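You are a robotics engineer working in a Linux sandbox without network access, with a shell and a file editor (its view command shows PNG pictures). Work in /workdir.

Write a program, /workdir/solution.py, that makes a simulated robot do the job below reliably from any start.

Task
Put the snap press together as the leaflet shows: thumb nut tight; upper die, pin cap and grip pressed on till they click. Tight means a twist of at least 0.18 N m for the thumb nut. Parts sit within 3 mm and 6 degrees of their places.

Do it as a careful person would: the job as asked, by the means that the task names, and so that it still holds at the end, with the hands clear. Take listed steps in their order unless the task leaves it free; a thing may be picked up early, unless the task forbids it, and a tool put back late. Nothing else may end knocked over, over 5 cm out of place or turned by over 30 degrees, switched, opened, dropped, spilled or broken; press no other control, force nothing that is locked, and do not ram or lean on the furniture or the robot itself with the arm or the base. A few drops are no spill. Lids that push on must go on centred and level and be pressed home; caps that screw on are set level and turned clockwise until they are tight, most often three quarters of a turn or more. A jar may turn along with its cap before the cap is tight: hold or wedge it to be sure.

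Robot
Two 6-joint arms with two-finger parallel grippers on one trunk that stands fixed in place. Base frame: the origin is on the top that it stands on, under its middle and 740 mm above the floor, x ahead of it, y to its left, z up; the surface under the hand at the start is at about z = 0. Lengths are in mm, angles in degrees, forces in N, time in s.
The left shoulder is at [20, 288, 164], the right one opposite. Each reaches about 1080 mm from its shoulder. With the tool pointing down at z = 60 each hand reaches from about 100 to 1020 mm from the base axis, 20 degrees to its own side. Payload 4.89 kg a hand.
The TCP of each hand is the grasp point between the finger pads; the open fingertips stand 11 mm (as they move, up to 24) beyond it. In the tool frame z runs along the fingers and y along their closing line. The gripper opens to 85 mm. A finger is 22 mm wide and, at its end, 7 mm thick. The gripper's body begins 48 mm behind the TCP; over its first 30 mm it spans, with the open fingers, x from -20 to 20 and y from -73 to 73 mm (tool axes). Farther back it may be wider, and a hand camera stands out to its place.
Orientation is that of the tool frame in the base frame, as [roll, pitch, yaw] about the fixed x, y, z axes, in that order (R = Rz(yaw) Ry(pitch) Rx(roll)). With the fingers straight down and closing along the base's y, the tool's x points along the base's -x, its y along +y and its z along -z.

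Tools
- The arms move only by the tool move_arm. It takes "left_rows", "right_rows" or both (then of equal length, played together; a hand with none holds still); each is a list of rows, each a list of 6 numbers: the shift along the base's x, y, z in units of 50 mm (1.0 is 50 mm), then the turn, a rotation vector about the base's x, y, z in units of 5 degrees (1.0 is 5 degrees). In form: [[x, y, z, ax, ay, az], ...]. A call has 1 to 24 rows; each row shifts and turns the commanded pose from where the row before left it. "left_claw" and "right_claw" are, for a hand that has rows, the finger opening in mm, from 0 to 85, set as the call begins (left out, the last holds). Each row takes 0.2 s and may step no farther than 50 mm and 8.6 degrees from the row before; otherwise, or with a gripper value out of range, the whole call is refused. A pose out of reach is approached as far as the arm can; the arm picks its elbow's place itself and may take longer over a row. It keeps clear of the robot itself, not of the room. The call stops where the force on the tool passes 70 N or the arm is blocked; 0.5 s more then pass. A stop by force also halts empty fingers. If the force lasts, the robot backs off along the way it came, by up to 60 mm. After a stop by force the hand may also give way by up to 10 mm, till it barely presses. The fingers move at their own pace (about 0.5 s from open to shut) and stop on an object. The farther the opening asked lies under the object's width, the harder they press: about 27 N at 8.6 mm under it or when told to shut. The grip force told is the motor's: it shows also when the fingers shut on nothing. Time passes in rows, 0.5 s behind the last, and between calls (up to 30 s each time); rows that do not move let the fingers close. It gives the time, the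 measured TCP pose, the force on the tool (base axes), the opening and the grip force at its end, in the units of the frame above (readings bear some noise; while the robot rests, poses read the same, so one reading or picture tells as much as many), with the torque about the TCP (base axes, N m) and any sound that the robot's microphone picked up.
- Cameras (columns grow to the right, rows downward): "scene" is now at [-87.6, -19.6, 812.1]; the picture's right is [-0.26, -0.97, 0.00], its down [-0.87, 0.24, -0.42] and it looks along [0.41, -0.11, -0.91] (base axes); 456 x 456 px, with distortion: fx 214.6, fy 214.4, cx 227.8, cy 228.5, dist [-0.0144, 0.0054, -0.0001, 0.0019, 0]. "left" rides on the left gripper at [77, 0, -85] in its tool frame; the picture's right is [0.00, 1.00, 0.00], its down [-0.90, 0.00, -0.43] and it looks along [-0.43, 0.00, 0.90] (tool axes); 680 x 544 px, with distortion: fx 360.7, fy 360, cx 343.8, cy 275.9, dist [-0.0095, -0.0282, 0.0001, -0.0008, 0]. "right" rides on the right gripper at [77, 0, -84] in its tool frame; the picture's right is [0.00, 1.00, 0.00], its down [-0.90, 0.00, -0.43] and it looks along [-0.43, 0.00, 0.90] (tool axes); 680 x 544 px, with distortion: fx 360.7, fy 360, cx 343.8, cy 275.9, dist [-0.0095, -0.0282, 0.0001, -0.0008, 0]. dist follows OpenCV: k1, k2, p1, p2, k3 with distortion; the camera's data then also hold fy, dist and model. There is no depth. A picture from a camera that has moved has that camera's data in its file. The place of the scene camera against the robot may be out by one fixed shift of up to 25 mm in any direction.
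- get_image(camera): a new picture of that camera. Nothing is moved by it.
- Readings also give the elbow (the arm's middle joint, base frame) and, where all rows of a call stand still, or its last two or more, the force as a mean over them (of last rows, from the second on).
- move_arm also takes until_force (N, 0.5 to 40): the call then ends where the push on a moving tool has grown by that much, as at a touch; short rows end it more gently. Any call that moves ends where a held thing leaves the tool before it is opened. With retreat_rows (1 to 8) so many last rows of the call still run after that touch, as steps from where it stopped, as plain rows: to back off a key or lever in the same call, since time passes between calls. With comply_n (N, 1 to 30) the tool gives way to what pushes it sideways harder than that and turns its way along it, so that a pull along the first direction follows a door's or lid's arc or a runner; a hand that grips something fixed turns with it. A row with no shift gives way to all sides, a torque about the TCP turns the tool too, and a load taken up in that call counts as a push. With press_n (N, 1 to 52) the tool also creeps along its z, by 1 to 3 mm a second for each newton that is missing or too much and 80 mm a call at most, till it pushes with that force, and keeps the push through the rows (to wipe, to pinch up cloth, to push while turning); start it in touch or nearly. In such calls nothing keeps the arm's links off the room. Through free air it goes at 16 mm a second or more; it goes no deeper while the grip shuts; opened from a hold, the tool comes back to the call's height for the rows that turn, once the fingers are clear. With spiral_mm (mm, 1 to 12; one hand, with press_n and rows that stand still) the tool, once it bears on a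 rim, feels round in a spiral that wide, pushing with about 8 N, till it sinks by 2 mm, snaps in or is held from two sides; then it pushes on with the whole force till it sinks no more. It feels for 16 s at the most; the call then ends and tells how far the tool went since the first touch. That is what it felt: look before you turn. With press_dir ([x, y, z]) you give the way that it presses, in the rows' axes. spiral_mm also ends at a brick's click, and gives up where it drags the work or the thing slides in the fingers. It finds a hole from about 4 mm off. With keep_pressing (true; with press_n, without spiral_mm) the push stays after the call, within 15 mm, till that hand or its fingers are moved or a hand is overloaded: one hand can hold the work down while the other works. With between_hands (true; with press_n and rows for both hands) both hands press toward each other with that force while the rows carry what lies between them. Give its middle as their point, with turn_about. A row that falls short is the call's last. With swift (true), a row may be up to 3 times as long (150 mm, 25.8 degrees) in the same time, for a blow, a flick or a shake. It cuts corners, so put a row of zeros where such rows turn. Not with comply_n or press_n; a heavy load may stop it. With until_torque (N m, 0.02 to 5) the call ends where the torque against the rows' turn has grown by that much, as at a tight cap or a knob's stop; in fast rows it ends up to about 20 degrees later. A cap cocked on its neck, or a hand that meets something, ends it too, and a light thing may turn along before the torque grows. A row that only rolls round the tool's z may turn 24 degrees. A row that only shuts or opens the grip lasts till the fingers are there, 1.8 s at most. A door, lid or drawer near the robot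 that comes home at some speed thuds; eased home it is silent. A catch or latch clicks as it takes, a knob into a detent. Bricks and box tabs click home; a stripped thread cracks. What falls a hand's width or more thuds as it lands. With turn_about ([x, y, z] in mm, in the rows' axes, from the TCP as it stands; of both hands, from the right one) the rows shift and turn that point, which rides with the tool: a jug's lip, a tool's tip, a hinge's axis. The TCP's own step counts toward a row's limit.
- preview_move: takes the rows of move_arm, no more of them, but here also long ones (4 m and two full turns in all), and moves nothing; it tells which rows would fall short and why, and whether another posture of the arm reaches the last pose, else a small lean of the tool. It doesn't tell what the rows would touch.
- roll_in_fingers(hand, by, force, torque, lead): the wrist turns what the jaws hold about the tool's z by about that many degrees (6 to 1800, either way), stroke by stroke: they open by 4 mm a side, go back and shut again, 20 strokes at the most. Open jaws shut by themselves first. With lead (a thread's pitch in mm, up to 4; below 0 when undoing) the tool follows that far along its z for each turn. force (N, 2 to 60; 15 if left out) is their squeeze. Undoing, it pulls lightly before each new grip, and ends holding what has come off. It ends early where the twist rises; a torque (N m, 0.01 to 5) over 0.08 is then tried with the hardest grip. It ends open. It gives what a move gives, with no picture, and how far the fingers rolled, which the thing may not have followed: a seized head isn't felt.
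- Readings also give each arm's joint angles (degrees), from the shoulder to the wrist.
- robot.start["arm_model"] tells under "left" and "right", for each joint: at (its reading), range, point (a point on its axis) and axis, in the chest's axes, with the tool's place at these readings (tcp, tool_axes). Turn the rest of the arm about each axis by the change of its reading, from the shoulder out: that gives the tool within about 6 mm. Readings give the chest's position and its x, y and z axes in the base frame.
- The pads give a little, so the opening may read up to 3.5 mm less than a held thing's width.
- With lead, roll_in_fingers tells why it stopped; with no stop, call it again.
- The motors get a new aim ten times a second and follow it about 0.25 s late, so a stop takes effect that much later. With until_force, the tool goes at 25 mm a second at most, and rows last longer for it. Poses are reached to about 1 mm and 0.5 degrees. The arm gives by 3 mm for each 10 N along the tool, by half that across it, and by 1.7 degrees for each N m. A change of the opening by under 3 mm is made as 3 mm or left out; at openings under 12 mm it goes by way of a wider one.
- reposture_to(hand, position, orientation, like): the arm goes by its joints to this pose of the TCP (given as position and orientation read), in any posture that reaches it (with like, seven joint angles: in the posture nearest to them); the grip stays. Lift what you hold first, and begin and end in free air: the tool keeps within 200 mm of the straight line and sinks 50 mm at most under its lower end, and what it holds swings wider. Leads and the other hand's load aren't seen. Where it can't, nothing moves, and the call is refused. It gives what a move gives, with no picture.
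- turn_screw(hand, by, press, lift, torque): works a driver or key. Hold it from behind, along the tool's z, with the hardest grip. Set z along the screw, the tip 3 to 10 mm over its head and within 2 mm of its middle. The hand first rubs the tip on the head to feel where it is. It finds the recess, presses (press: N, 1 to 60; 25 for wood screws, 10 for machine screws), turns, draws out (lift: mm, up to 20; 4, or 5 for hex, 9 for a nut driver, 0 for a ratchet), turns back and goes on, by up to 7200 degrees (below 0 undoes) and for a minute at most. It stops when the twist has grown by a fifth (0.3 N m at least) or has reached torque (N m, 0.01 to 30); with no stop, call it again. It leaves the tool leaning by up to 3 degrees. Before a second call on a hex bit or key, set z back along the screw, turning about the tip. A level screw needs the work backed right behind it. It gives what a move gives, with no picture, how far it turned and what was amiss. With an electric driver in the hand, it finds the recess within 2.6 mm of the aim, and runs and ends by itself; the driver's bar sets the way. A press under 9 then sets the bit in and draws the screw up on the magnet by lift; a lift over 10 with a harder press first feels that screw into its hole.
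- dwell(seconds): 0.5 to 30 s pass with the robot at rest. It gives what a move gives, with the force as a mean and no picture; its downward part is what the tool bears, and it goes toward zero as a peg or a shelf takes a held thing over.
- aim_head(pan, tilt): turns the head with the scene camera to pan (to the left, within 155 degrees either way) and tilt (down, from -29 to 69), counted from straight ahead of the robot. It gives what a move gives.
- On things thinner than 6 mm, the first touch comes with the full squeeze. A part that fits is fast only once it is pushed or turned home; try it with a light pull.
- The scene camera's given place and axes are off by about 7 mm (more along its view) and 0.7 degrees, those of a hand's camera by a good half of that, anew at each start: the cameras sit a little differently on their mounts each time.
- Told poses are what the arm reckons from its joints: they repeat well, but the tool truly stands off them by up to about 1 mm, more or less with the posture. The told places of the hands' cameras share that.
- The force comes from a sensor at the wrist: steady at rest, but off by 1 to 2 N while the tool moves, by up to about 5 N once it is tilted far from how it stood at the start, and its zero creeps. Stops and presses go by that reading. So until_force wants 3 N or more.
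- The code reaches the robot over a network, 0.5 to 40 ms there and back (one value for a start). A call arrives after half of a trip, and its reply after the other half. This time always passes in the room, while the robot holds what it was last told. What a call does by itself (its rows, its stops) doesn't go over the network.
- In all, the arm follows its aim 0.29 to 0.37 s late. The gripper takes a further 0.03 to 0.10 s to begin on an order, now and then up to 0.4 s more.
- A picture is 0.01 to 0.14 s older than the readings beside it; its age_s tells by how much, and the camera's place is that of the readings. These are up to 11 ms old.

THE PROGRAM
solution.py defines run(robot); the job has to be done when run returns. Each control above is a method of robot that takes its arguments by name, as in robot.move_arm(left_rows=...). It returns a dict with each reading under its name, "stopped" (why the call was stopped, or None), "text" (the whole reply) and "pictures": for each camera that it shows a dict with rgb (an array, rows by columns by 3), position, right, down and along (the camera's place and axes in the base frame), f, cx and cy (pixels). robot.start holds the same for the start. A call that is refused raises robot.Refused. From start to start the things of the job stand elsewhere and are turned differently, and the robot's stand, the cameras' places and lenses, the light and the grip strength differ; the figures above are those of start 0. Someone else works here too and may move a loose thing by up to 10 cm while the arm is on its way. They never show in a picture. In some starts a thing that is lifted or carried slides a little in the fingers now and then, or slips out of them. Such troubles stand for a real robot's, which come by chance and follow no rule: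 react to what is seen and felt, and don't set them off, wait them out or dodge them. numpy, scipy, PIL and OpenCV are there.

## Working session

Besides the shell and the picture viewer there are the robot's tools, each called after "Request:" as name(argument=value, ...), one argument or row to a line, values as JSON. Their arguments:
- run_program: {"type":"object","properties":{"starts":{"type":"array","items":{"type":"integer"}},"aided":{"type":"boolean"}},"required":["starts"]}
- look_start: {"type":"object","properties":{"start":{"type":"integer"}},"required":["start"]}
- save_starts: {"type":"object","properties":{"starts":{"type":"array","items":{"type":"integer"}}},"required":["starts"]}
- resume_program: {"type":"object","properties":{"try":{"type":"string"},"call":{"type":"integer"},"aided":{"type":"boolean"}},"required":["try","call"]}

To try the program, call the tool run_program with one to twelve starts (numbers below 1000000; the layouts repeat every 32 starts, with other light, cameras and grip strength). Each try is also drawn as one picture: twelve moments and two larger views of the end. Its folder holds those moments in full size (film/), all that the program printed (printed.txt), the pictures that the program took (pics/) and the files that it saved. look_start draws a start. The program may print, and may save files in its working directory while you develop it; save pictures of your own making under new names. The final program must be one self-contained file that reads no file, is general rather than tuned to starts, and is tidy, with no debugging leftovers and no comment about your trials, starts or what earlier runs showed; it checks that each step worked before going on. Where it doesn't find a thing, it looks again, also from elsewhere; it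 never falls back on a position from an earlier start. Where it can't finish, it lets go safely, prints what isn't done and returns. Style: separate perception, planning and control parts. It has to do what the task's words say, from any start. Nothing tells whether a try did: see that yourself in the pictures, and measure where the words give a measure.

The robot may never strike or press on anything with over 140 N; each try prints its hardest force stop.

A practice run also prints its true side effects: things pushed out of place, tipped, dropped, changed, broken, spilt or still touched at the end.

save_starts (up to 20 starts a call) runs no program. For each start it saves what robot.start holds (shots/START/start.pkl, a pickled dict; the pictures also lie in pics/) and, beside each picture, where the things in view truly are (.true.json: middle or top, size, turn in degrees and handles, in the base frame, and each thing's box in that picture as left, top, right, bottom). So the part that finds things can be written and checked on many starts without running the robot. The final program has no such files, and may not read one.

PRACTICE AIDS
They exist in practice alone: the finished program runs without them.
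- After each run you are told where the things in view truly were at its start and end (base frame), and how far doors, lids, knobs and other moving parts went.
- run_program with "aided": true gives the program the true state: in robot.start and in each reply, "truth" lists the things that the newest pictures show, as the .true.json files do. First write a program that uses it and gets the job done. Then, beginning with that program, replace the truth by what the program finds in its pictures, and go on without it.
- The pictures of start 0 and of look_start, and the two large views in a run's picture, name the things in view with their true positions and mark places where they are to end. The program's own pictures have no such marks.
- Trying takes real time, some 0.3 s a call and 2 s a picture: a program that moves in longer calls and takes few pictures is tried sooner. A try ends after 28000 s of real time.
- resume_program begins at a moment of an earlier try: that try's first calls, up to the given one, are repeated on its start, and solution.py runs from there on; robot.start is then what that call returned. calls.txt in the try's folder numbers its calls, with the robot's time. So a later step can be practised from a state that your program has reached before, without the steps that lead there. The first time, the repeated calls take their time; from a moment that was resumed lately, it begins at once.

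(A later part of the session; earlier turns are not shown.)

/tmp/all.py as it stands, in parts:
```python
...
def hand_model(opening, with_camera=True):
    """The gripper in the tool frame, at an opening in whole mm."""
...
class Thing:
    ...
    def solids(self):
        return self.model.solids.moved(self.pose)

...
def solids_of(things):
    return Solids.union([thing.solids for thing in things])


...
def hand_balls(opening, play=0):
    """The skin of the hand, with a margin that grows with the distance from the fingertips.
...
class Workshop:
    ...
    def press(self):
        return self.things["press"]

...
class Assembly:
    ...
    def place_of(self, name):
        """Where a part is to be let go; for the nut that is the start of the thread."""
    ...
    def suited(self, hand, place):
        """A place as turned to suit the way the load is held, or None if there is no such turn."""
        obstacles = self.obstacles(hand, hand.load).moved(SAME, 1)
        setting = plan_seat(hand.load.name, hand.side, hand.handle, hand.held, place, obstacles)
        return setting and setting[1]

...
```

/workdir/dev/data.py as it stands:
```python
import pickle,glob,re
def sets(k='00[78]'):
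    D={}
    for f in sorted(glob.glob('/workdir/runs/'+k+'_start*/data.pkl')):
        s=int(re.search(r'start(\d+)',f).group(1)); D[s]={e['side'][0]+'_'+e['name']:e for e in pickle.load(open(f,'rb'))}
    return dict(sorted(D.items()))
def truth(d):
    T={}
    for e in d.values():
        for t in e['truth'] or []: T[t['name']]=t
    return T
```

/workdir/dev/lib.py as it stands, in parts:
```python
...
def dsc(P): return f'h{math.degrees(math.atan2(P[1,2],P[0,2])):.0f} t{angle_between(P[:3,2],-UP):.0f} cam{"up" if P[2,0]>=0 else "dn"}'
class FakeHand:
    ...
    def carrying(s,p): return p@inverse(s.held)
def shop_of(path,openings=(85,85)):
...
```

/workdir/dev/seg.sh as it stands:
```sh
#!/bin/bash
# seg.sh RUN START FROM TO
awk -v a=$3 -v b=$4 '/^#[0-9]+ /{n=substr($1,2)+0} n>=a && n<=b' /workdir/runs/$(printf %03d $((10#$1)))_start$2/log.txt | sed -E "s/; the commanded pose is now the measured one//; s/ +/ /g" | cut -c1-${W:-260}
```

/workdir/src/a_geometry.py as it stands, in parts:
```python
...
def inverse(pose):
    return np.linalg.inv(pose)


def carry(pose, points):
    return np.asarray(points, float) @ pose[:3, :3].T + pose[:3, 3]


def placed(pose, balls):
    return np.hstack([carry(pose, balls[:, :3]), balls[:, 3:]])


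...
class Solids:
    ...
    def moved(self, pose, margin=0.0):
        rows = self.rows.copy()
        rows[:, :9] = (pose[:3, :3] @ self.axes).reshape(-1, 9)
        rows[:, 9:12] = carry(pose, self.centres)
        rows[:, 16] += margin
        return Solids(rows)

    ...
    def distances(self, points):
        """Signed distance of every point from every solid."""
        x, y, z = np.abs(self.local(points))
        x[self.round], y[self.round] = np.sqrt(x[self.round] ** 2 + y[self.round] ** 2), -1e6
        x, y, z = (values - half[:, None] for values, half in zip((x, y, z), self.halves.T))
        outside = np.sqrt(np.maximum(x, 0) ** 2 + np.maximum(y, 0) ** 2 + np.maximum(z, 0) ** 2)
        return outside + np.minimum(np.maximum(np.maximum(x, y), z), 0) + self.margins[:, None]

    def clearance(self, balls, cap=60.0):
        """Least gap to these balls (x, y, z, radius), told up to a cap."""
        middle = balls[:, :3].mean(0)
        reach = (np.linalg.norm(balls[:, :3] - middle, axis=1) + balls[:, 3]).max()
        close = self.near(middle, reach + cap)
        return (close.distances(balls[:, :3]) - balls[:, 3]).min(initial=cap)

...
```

```bash
cd /workdir; export OMP_NUM_THREADS=1; cat > /tmp/t85.py <<'E'
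exec(open('/workdir/dev/lib.py').read())
for f in ('045_start128/state472','045_start137/state318','045_start132/state381','045_start136/state311'):
    if not os.path.exists(f'/workdir/runs/{f}.pkl'): print(os.listdir('/workdir/runs/'+f.split('/')[0])); continue
    job,shop=shop_of(f'/workdir/runs/{f}.pkl'); h=shop.hands['left']; pl=job.suited(h,job.place_of('lower die'))
    for nm,P in (('poised',pl.poised),('seat',pl.pose)):
        T=h.carrying(P)
        for play in (0,8):
            b=placed(T,hand_balls(19,play)); S=solids_of(t for t in shop.known if t is not h.load); d=S.distances(b[:,:3])-b[:,3]; k=d.min(0).argmin()
            print(f,nm,dsc(T),play,round(d.min(),1),'tool',hand_balls(19,play)[k],'press',carry(inverse(shop.press.pose),b[k,:3]), 'skin', hand_model(19+play).solids.moved(T).clearance(shop.press.balls))
E
python3 /tmp/t85.py; for r in runs/04[045]_*; do grep -h "gauge.*lower die" $r/log.txt | awk -v r=$r '{print r,$4,$5,$6,$7}'; grep -h -A3 "gauge.*lower die" $r/log.txt | grep -o "slide left [-0-9.]*"; done | paste -s | fold -w 200
```

```text
045_start128/state472 poised h120 t50 camup 0 0.2 tool [ 11.     9.5  -13.63   0.68] press [ 16.94 -45.26 101.58] skin 0.09537289606375055
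045_start128/state472 poised h120 t50 camup 8 2.6 tool [ 11.    13.5  -14.03   0.7 ] press [ 20.56 -43.52 101.85] skin 2.327012382074065
045_start128/state472 seat h120 t50 camup 0 1.6 tool [-11.     9.5   23.87   0.  ] press [  9.71 -32.81  44.56] skin 2.242244807471792
045_start128/state472 seat h120 t50 camup 8 1.6 tool [-11.     9.5   23.87   0.  ] press [  9.71 -32.81  44.56] skin 2.24984410810083
045_start137/state318 poised h130 t50 camup 0 0.1 tool [ 11.     9.5  -13.63   0.68] press [ 18.41 -42.13 101.83] skin 1.2086538820716726
045_start137/state318 poised h130 t50 camup 8 2.4 tool [ 11.   -13.5   -6.53   0.33] press [ -2.69 -52.77  97.26] skin 1.271039120391606
045_start137/state318 seat h130 t50 camup 0 1.9 tool [-11.     9.5   23.87   0.  ] press [  9.04 -30.99  44.86] skin 1.9299778556320786
045_start137/state318 seat h130 t50 camup 8 1.9 tool [-11.     9.5   23.87   0.  ] press [  9.04 -30.99  44.86] skin 2.276144174329926
045_start132/state381 poised h130 t60 camup 0 2.3 tool [ 11.     9.5  -13.63   0.68] press [ 19.6  -43.62  98.4 ] skin 2.726348941898988
045_start132/state381 poised h130 t60 camup 8 4.3 tool [ 11.    13.5  -14.03   0.7 ] press [ 22.89 -41.32  98.6 ] skin 4.368847849231326
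045_start132/state381 seat h130 t60 camup 0 1.7 tool [-11.     9.5   23.87   0.  ] press [  5.72 -27.03  44.68] skin 3.5565846279265756
045_start132/state381 seat h130 t60 camup 8 1.7 tool [-11.     9.5   23.87   0.  ] press [  5.72 -27.03  44.68] skin 3.5565846279425344
['state484.pkl', 'state285.pkl', 'log.txt', 'film', 'tiles3.jpg', 'tiles2.jpg', 'state776.pkl', 'tiles4.jpg', 'calls.txt', 'solution.py', 'state339.pkl', 'state711.pkl', 'state145.pkl', 'state508.pkl', 'state391.pkl', 'tiles1.jpg', 'state415.pkl', 'state816.pkl', 'state104.pkl', 'state54.pkl', 'tiles0.jpg', 'state436.pkl', 'state689.pkl', 'state612.pkl', 'state665.pkl', 'state589.pkl', 'state548.pkl', 'state367.pkl', 'printed.txt', 'state459.pkl', 'shots.pkl', 'state80.pkl', 'pics', 'state312.pkl', 'film.png', 'state642.pkl', 'state753.pkl']
runs/040_start64 0.57 h120 t50 camup	slide left -0.17	runs/040_start67 0.44 h110 t60 camup	runs/040_start68 0.51 h129 t60 camup	slide left 0.38	runs/040_start76 0.50 h120 t60 camup	
slide left -0.33	runs/040_start82 0.40 h110 t60 camup	slide left -1.26	runs/040_start85 0.54 h130 t50 camup	slide left -0.07	runs/040_start87 0.27 h119 t60 camup	slide le
ft -0.30	runs/040_start94 0.55 h120 t59 camup	slide left -0.16	runs/040_start95 0.59 h130 t60 camup	slide left 0.24	runs/044_start102 0.55 h120 t60 camup	slide left -0.13	
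runs/044_start103 0.51 h131 t60 camup	slide left -0.13	runs/044_start107 0.52 h110 t60 camup	slide left 0.19	runs/044_start108 0.50 h120 t60 camup	slide left 0.26	runs/044_start109 0.65 h
150 t50 camup	slide left 0.31	runs/044_start114 0.41 h110 t60 camup	runs/044_start114 0.58 h100 t80 camup	slide left 0.67	runs/044_start119 0.49 h120 t60 camup	slide left 0.18	runs/044_start12
4 0.52 h130 t60 camup	slide left 0.01	runs/044_start127 0.47 h130 t60 camup	slide left -0.17	runs/045_start128 0.54 h120 t50 camup	slide left 5.16	runs/045_start131 0.53 h110 t60 camup	
slide left 0.25	runs/045_start132 0.48 h130 t60 camup	runs/045_start132 0.48 h130 t60 camup	slide left 0.10	runs/045_start136 0.49 h131 t60 camup	slide left -0.53	runs/045_start137 0.61 h
130 t50 camup	slide left 14.21	runs/045_start138 0.57 h120 t60 camup	slide left -0.07	runs/045_start142 0.52 h130 t60 camup	slide left -0.38	runs/045_start145 0.57 h120 t60 
camup	slide left 0.44	runs/045_start157 0.59 h120 t60 camup	slide left 0.32	runs/045_start158 0.53 h120 t60 camup	slide left 0.07
```

```bash
cd /workdir; W=330 dev/seg.sh 45 128 50 260 | grep -v "search 0...* \(leaflet\|small\|pin\|ret\|thumb\|guide b\)"; echo; W=330 dev/seg.sh 45 130 54 232
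```

```text
#50 t50 calib 0.55 press c[ 329.72 -109.58 106.65] ax[ 0. -0. 1.] err[-0.28 10.42 8.65] tilt 0 [ -0.21 0.17 -11.03 -0.22 0.24 0.38] [-1.12 -1.43 3.64 -0.03 0.06 0.15]
#50 t50 search 0.54 lever board c[ 333.75 -399.59 14.85] ax[-0. 0. 1.] err[-1.25 -1.59 -0.15] tilt 0 8s
#50 t50 search 0.56 edge guide c[ 304.99 -358.68 20.4 ] ax[-0.48 0.04 0.87] err[ 2.99 -1.68 -5.6 ] tilt 38 15s
#50 t50 search 0.54 press lever c[ 410.51 -360.09 27.58] ax[-0.17 0.01 0.99] err[ 0.51 22.91 -12.42] tilt 65 8s
#50 t50 search 0.62 lever grip c[ 277.35 -504.55 18.96] ax[-0.05 1. 0.06] err[-1.65 -1.55 -0.04] tilt 87 8s
#50 t50 == state survey
#58 t88 search 0.60 edge guide c[ 306.04 -356.28 18.79] ax[-0.64 0.03 0.77] err[ 4.04 0.72 -7.21] tilt 38 9s
#58 t88 plan none 70s
#58 t88 plan right w28.1 to press[ 420.05 -605.84 8.92] tip r7.2 h73.1 pick h-68 t22 camup 61s
#64 t123 follow 0.44 d[-0.34 -0.62 -0.77] edge guide c[ 305.7 -356.9 18.02] ax[-0.64 0.03 0.77] err[ 3.7 0.1 -7.98] tilt 38
#68 t129 follow 0.35 d[-0.19 0.18 -0.71] edge guide c[ 305.51 -356.72 17.31] ax[-0.64 0.03 0.77] err[ 3.51 0.28 -8.69] tilt 38
#72 t136 TROUBLE edge guide : the edge guide didn't come with the fingers @ ['step', 'mount', 'fetch', 'pick'] l:[499.4 308.8 400.5] h135 t0 camup o85.2 F[ 0.1 0.1 -0.5] r:[ 296.4 -256.7 96.6] h-67 t22 camup o36.0 F[ 0. 0.1 -0.3]
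#72 t136 == state trouble
#79 t143 press [0.57] [ 329.96 -120.75 0.02 0.01 0.01 -0.09] [330.0, -120.0, 98.0]
#88 t153 search 0.50 edge guide c[ 298.85 -358.96 22.7 ] ax[-0.96 0.06 0.27] err[ 2.85 0.04 -0.3 ] tilt 90 4s
#96 t164 search 0.60 edge guide c[ 303.31 -357.66 22.16] ax[-1. 0.06 -0.02] err[ 7.31 1.34 -0.84] tilt 90 4s
#96 t164 plan none 29s
#96 t164 plan none 38s
#96 t164 plan none 35s
#96 t164 TROUBLE edge guide : there is no way to take the edge guide @ ['step', 'mount', 'fetch', 'next_move', 'next_move', 'next_move'] l:[311.5 -41.3 297.8] h-75 t20 camdn o85.2 F[0.4 0.1 0.9] r:[ 251.7 -278.2 98.4] h-59 t40 camup o85.2 F[ 0. -0.8 1.2]
#96 t164 == state trouble
#102 t199 press [0.58] [ 330.55 -120.64 0.06 0.01 -0. -0.11] [330.0, -120.0, 98.0]
#110 t206 search 0.65 edge guide c[ 303.3 -358.89 22.22] ax[-1. 0.05 -0.01] err[ 7.3 0.11 -0.78] tilt 90 4s
#110 t206 plan none 31s
#110 t206 plan none 30s
#110 t206 plan none 29s
#110 t206 plan none 46s
#110 t206 TROUBLE edge guide : there is no way to take the edge guide @ ['step', 'mount', 'fetch', 'next_move', 'next_move', 'next_move', 'next_move'] l:[312.1 -41.6 299.1] h-75 t20 camdn o85.2 F[ 0.2 -0.2 0.3] r:[ 311.1 -386. 138.5] h105 t25 camdn o85.2 F[-0.3 0. 0.9]
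#110 t206 == state trouble
#152 t282 press [0.64, 0.56, 0.69, 0.61, 0.55, 0.69] [ 330.11 -120.63 0.06 -0.04 0.01 -0.08] [330.0, -120.0, 98.0]
#152 t282 search 0.59 lever board c[ 334.55 -399.98 14.85] ax[ 0. -0. 1.] err[-1.45 -0.98 -0.15] tilt 0 13s
#152 t282 search 0.57 edge guide c[ 302.85 -360.01 26.95] ax[-1. 0.07 -0.05] err[ 6.85 -1.01 3.95] tilt 90 21s
#152 t282 search 0.56 press lever c[ 410.14 -360.35 27.31] ax[-0.01 0. 1. ] err[ -0.86 22.65 -12.69] tilt 65 14s
#152 t282 search 0.60 lever grip c[ 277.65 -504.73 18.09] ax[-0.05 1. 0.05] err[-1.35 -1.73 -0.91] tilt 87 11s
#158 t319 press [0.56] [ 330.32 -120.59 0.07 0.02 -0.01 -0.06] [330.0, -120.0, 98.0]
#166 t325 search 0.66 edge guide c[ 302.8 -358.73 23.1 ] ax[-1. 0.05 -0.02] err[6.8 0.27 0.1 ] tilt 90 4s
#166 t325 plan right w4.85 to press[452.76 354.19 13.88] tip r7.6 h21.7 pick h85 t20 camdn 32s
#171 t362 follow 0.73 d[ 1.21 0.51 -0.51] edge guide c[ 304.01 -358.22 22.6 ] ax[-1. 0.05 -0.01] err[ 8.01 0.78 -0.4 ] tilt 90
#174 t365 follow 0.60 d[-0.12 0.28 0.3 ] edge guide c[ 303.89 -357.94 22.9 ] ax[-1. 0.06 -0.02] err[ 7.89 1.06 -0.1 ] tilt 90
#177 t369 picked edge guide opening 4.8 cpu 1s
#177 t369 == state picked edge guide
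#184 t390 [move_arm] {'until_force': 4} r:p[464.7 324.1 35.4] F[-1.2 -2. -0.6] T[ 0.25 0.02 -0.18] o5.3 g26.0 stop=stopped in row 11 (right hand): ASKED 
#184 t390 slide left 0.94 F[-1.2 -2. -0.6] off [ 0.03 -0.04 0.94 0.57 0.17 0.3 ]
#194 t403 search 0.59 edge guide c[461.34 357.84 3.15] ax[-0.01 0.01 1. ] err[ 0.34 -1.16 -8.85] tilt 1 4s
#194 t403 plan left w4 to seat tip r4.9 h21.7 pick h92 t29 camdn 1s
#203 t421 follow 0.51 d[-0.22 -0.06 -0.02] edge guide c[461.12 357.78 3.13] ax[-0.01 0.01 1. ] err[ 0.12 -1.22 -8.87] tilt 1
#209 t429 follow 0.48 d[0.45 0.05 0.03] edge guide c[461.57 357.82 3.16] ax[-0.01 0.01 1. ] err[ 0.57 -1.18 -8.84] tilt 1
#215 t438 picked edge guide opening 4.1 cpu 2s
#215 t438 == state picked edge guide
#232 t475 press [0.54, 0.56, 0.55] [ 329.27 -121.4 -0.41 0. 0. -0.19] [330.0, -120.0, 98.0]
#232 t475 gauge 0.62 h180 t30 camdn views 3 d[-0.97 1.5 0.42] r[-0.54 -0.18 0.19] slack [0. 0. 0.] [ 2.6 0.28 -0.63] [ 1.03 -1.12 1.16] edge guide c[ 323.9 -117.42 72.91] ax[0. 0.01 1. ] err[-0.1 -1.42 -8.09] tilt 0 | host [0. 0. 0.]
#235 t483 [move_arm] {'until_force': 6} l:p[ 365.1 -128.7 62.5] F[-0.8 3.1 -0.5] T[-0.41 0.01 0.24] o4.1 g24.3 stop=stopped in row 17 (left hand): ASKED 
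#235 t483 slide left 0.14 F[-0.8 3.1 -0.5] off [ 0.31 -0.22 0.14 -0.04 0.02 -0.29]
#241 t490 inspect [0.69, 0.55] off [ 0.16 -0.17 -0.26] edge guide c[ 324.71 -116.45 31.83] ax[-0. -0. 1.] err[-0.29 -1.45 -9.17] tilt 0
#241 t490 DONE edge guide
#241 t490 == state edge guide done

#54 t53 calib 0.53 press c[329.76 -58.89 106.65] ax[-0. -0. 1.] err[-0.24 11.11 8.65] tilt 0 [ 2.45 -4.57 -3.46 0.11 0.22 -0.34] [-1.24 3.22 -2.16 -0.11 0.13 -0.35]
#54 t53 search 0.61 leaflet c[ 574.62 -346.68 131.41] ax[0. 0. 1.] err[-22.38 2.32 -1.59] tilt 0 3s
#54 t53 search 0.74 small board c[329.44 175.18 14.85] ax[-0. 0. 1.] err[-0.56 0.18 -0.15] tilt 0 6s
#54 t53 search 0.57 lever board c[ 338.1 -352.15 14.85] ax[-0. 0. 1.] err[-0.9 -0.15 -0.15] tilt 0 9s
#54 t53 search 0.63 edge guide c[ 337.75 -357.63 20.68] ax[-0.01 -0.01 1. ] err[-1.25 -0.63 -8.32] tilt 0 12s
#54 t53 search 0.62 lever grip c[ 276.08 -403.56 19.24] ax[-0.37 0.93 0.01] err[-0.92 -0.56 -0.76] tilt 89 8s
#54 t53 search 0.64 guide bushing c[356.48 175.08 26.71] ax[-0. -0. 1.] err[-0.52 0.08 -0.29] tilt 0 6s
#54 t53 search 0.75 thumb nut c[262.31 258.62 15.91] ax[-0. -0. 1.] err[-0.69 -0.38 -0.09] tilt 0 9s
#54 t53 search 0.57 pin cap c[ 278.75 -345.12 14.65] ax[-0. -0. 1.] err[-1.25 -0.12 -0.35] tilt 0 12s
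#54 t53 search 0.68 return spring c[364.41 68.16 12.91] ax[ 0. -0. 1.] err[-0.59 0.16 -0.09] tilt 0 9s
#54 t53 == state survey
#62 t90 search 0.72 edge guide c[ 338.63 -356.21 20.86] ax[-0.02 0.01 1. ] err[-0.37 0.79 -8.14] tilt 0 9s
#62 t90 plan right w4 to seat tip r4.9 h21.7 pick h83 t30 camdn 10s
#68 t116 follow 0.67 d[ 0.04 -0.18 -0.62] edge guide c[ 338.67 -356.4 20.24] ax[-0.02 0. 1. ] err[-0.33 0.6 -8.76] tilt 0
#71 t120 follow 0.61 d[-0.01 0.03 -0.22] edge guide c[ 338.66 -356.37 20.02] ax[-0.02 0. 1. ] err[-0.34 0.63 -8.98] tilt 0
#75 t126 picked edge guide opening 4.0 cpu 1s
#75 t126 == state picked edge guide
#77 t131 [move_arm] {} r:p[ 466.8 -301.6 174.9] F[0.6 1.5 0.6] T[-0.23 0.07 -0.04] o0.0 g32.4 stop=stopped in row 7 (right hand): the held thing left the tool 
#77 t131 TROUBLE edge guide : the part has slipped out of the fingers @ ['step', 'mount', 'line_up', 'travel', 'goes', 'crosses', 'follow', 'play', 'drive'] l:[500. 359.2 399.5] h-90 t0 camup o85.2 F[ 0.5 -0.9 0. ] r:[ 466.8 -301.6 174.9] h34 t24 camdn o0.0 F[0.6 1.5 0.6]
#77 t131 == state trouble
#85 t141 press [0.67] [329.91 -70.26 0.31 0.03 -0.01 0.06] [330.0, -70.0, 98.0]
#94 t149 search 0.38 edge guide c[ 430.73 -365.05 114.93] ax[ 0.96 -0.25 -0.12] err[-29.27 -30.05 107.93] tilt 133 3s
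#102 t158 search 0.27 edge guide c[ 433.54 -354.96 81. ] ax[-0.9 0.43 0.06] err[-26.46 -19.96 74. ] tilt 133 6s
#102 t158 search 0.27 edge guide c[ 522.32 -258.96 133.82] ax[-0.2 0.37 0.91] err[ 62.32 76.04 126.82] tilt 133 20s
#110 t191 search 0.37 edge guide c[ 523.56 -287.09 131.87] ax[-0.18 0.08 0.98] err[ 63.56 47.91 124.87] tilt 133 8s
#118 t205 search 0.33 edge guide c[ 534.81 -354.25 139.03] ax[-0.99 0.1 -0.13] err[ 74.81 -19.25 132.03] tilt 133 6s
#140 t233 search 0.43 edge guide c[650.68 527.46 35.12] ax[ 0.62 -0.74 0.24] err[190.68 862.46 28.12] tilt 133 14s
#148 t256 search 0.15 edge guide c[722.69 590.4 60.82] ax[-0.64 0.74 -0.18] err[262.69 925.4 53.82] tilt 133 2s
#156 t264 search 0.33 edge guide c[ 465.08 -335.12 16.75] ax[ 0.69 -0.04 0.72] err[ 5.08 -0.12 9.75] tilt 133 4s
#165 t276 search 0.44 edge guide c[ 465.18 -335.15 13.46] ax[ 0.72 -0.08 0.69] err[ 5.18 -0.15 6.46] tilt 133 3s
#173 t288 search 0.42 edge guide c[481.32 248.4 1.99] ax[ 0.15 -0. 0.99] err[ 21.32 583.4 -5.01] tilt 133 4s
#181 t296 search 0.44 edge guide c[480.1 250.81 8.72] ax[-0.07 -0.06 1. ] err[ 20.1 585.81 1.72] tilt 133 4s
#203 t322 search 0.41 edge guide c[725.37 -69.91 27.7 ] ax[-0.8 -0.18 0.57] err[265.37 265.09 20.7 ] tilt 133 12s
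#212 t341 search 0.35 edge guide c[750.71 -99.25 5.53] ax[-0.4 -0. 0.92] err[290.71 235.75 -1.47] tilt 133 4s
#222 t360 search 0.32 edge guide c[ 752.79 -102.05 0.41] ax[-0.45 0. 0.89] err[292.79 232.95 -6.59] tilt 133 6s
#230 t373 search 0.26 edge guide c[347.59 457.24 4.88] ax[ 0.07 -0.03 1. ] err[-112.41 792.24 -2.12] tilt 133 5s
#230 t373 TROUBLE edge guide : the edge guide is not to be found @ ['step', 'mount', 'fetch', 'locate'] l:[346.8 428.4 120.4] h90 t25 camdn o85.2 F[ 1.1 -0.4 -1.4] r:[ 500.7 -500.8 399.4] h-135 t0 camup o85.2 F[ 0.1 0.3 -0.1]
#230 t373 MOUNTED 0
#231 t373 VERDICT press [330.0, -70.0, 98.0] -90.0 {'guide': 303.8, 'b nut': 325.1, 'r die': 250.3, 'shing': 296.5, 'pring': 221.6, 'ram': 338.2, 'lever': 292.1, 't pin': 283.9, 'n cap': 354.8, ' grip': 287.8}
#231 t373 ^
 File "solution.py", line 2751, in attempt
 log('TROUBLE',*[x for x in a[:1] if isinstance(x,str)],':',e,'@',[x.name for x in traceback.extract_tb(e.__traceback__) if x.name not in('g','attempt')],*[f'{d[0]}:{h.pose[:3,3]} {dsc(h.pose)} o{h.opening} F{h.force}' for d,h in JOB.shop.hands.items()]); mark('trouble'); FAILS.append(e)
 ~~~~^^^^^^^^^^^
 File "solution.py", line 2681, in mark
 pickle.dump(state_of(JOB),open(f'state{PX.n}.pkl','wb')); log('== state',label)
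 ~~~~~~~~~~~^^^^^^^^^^^^^^^^^^^^^^^^^^^^^^^^^^^^^^^^^^^^^
_pickle.PicklingError: Can't pickle <class '<run_path>.Thing'>: import of module '<run_path>' failed

#231 t373 end
```

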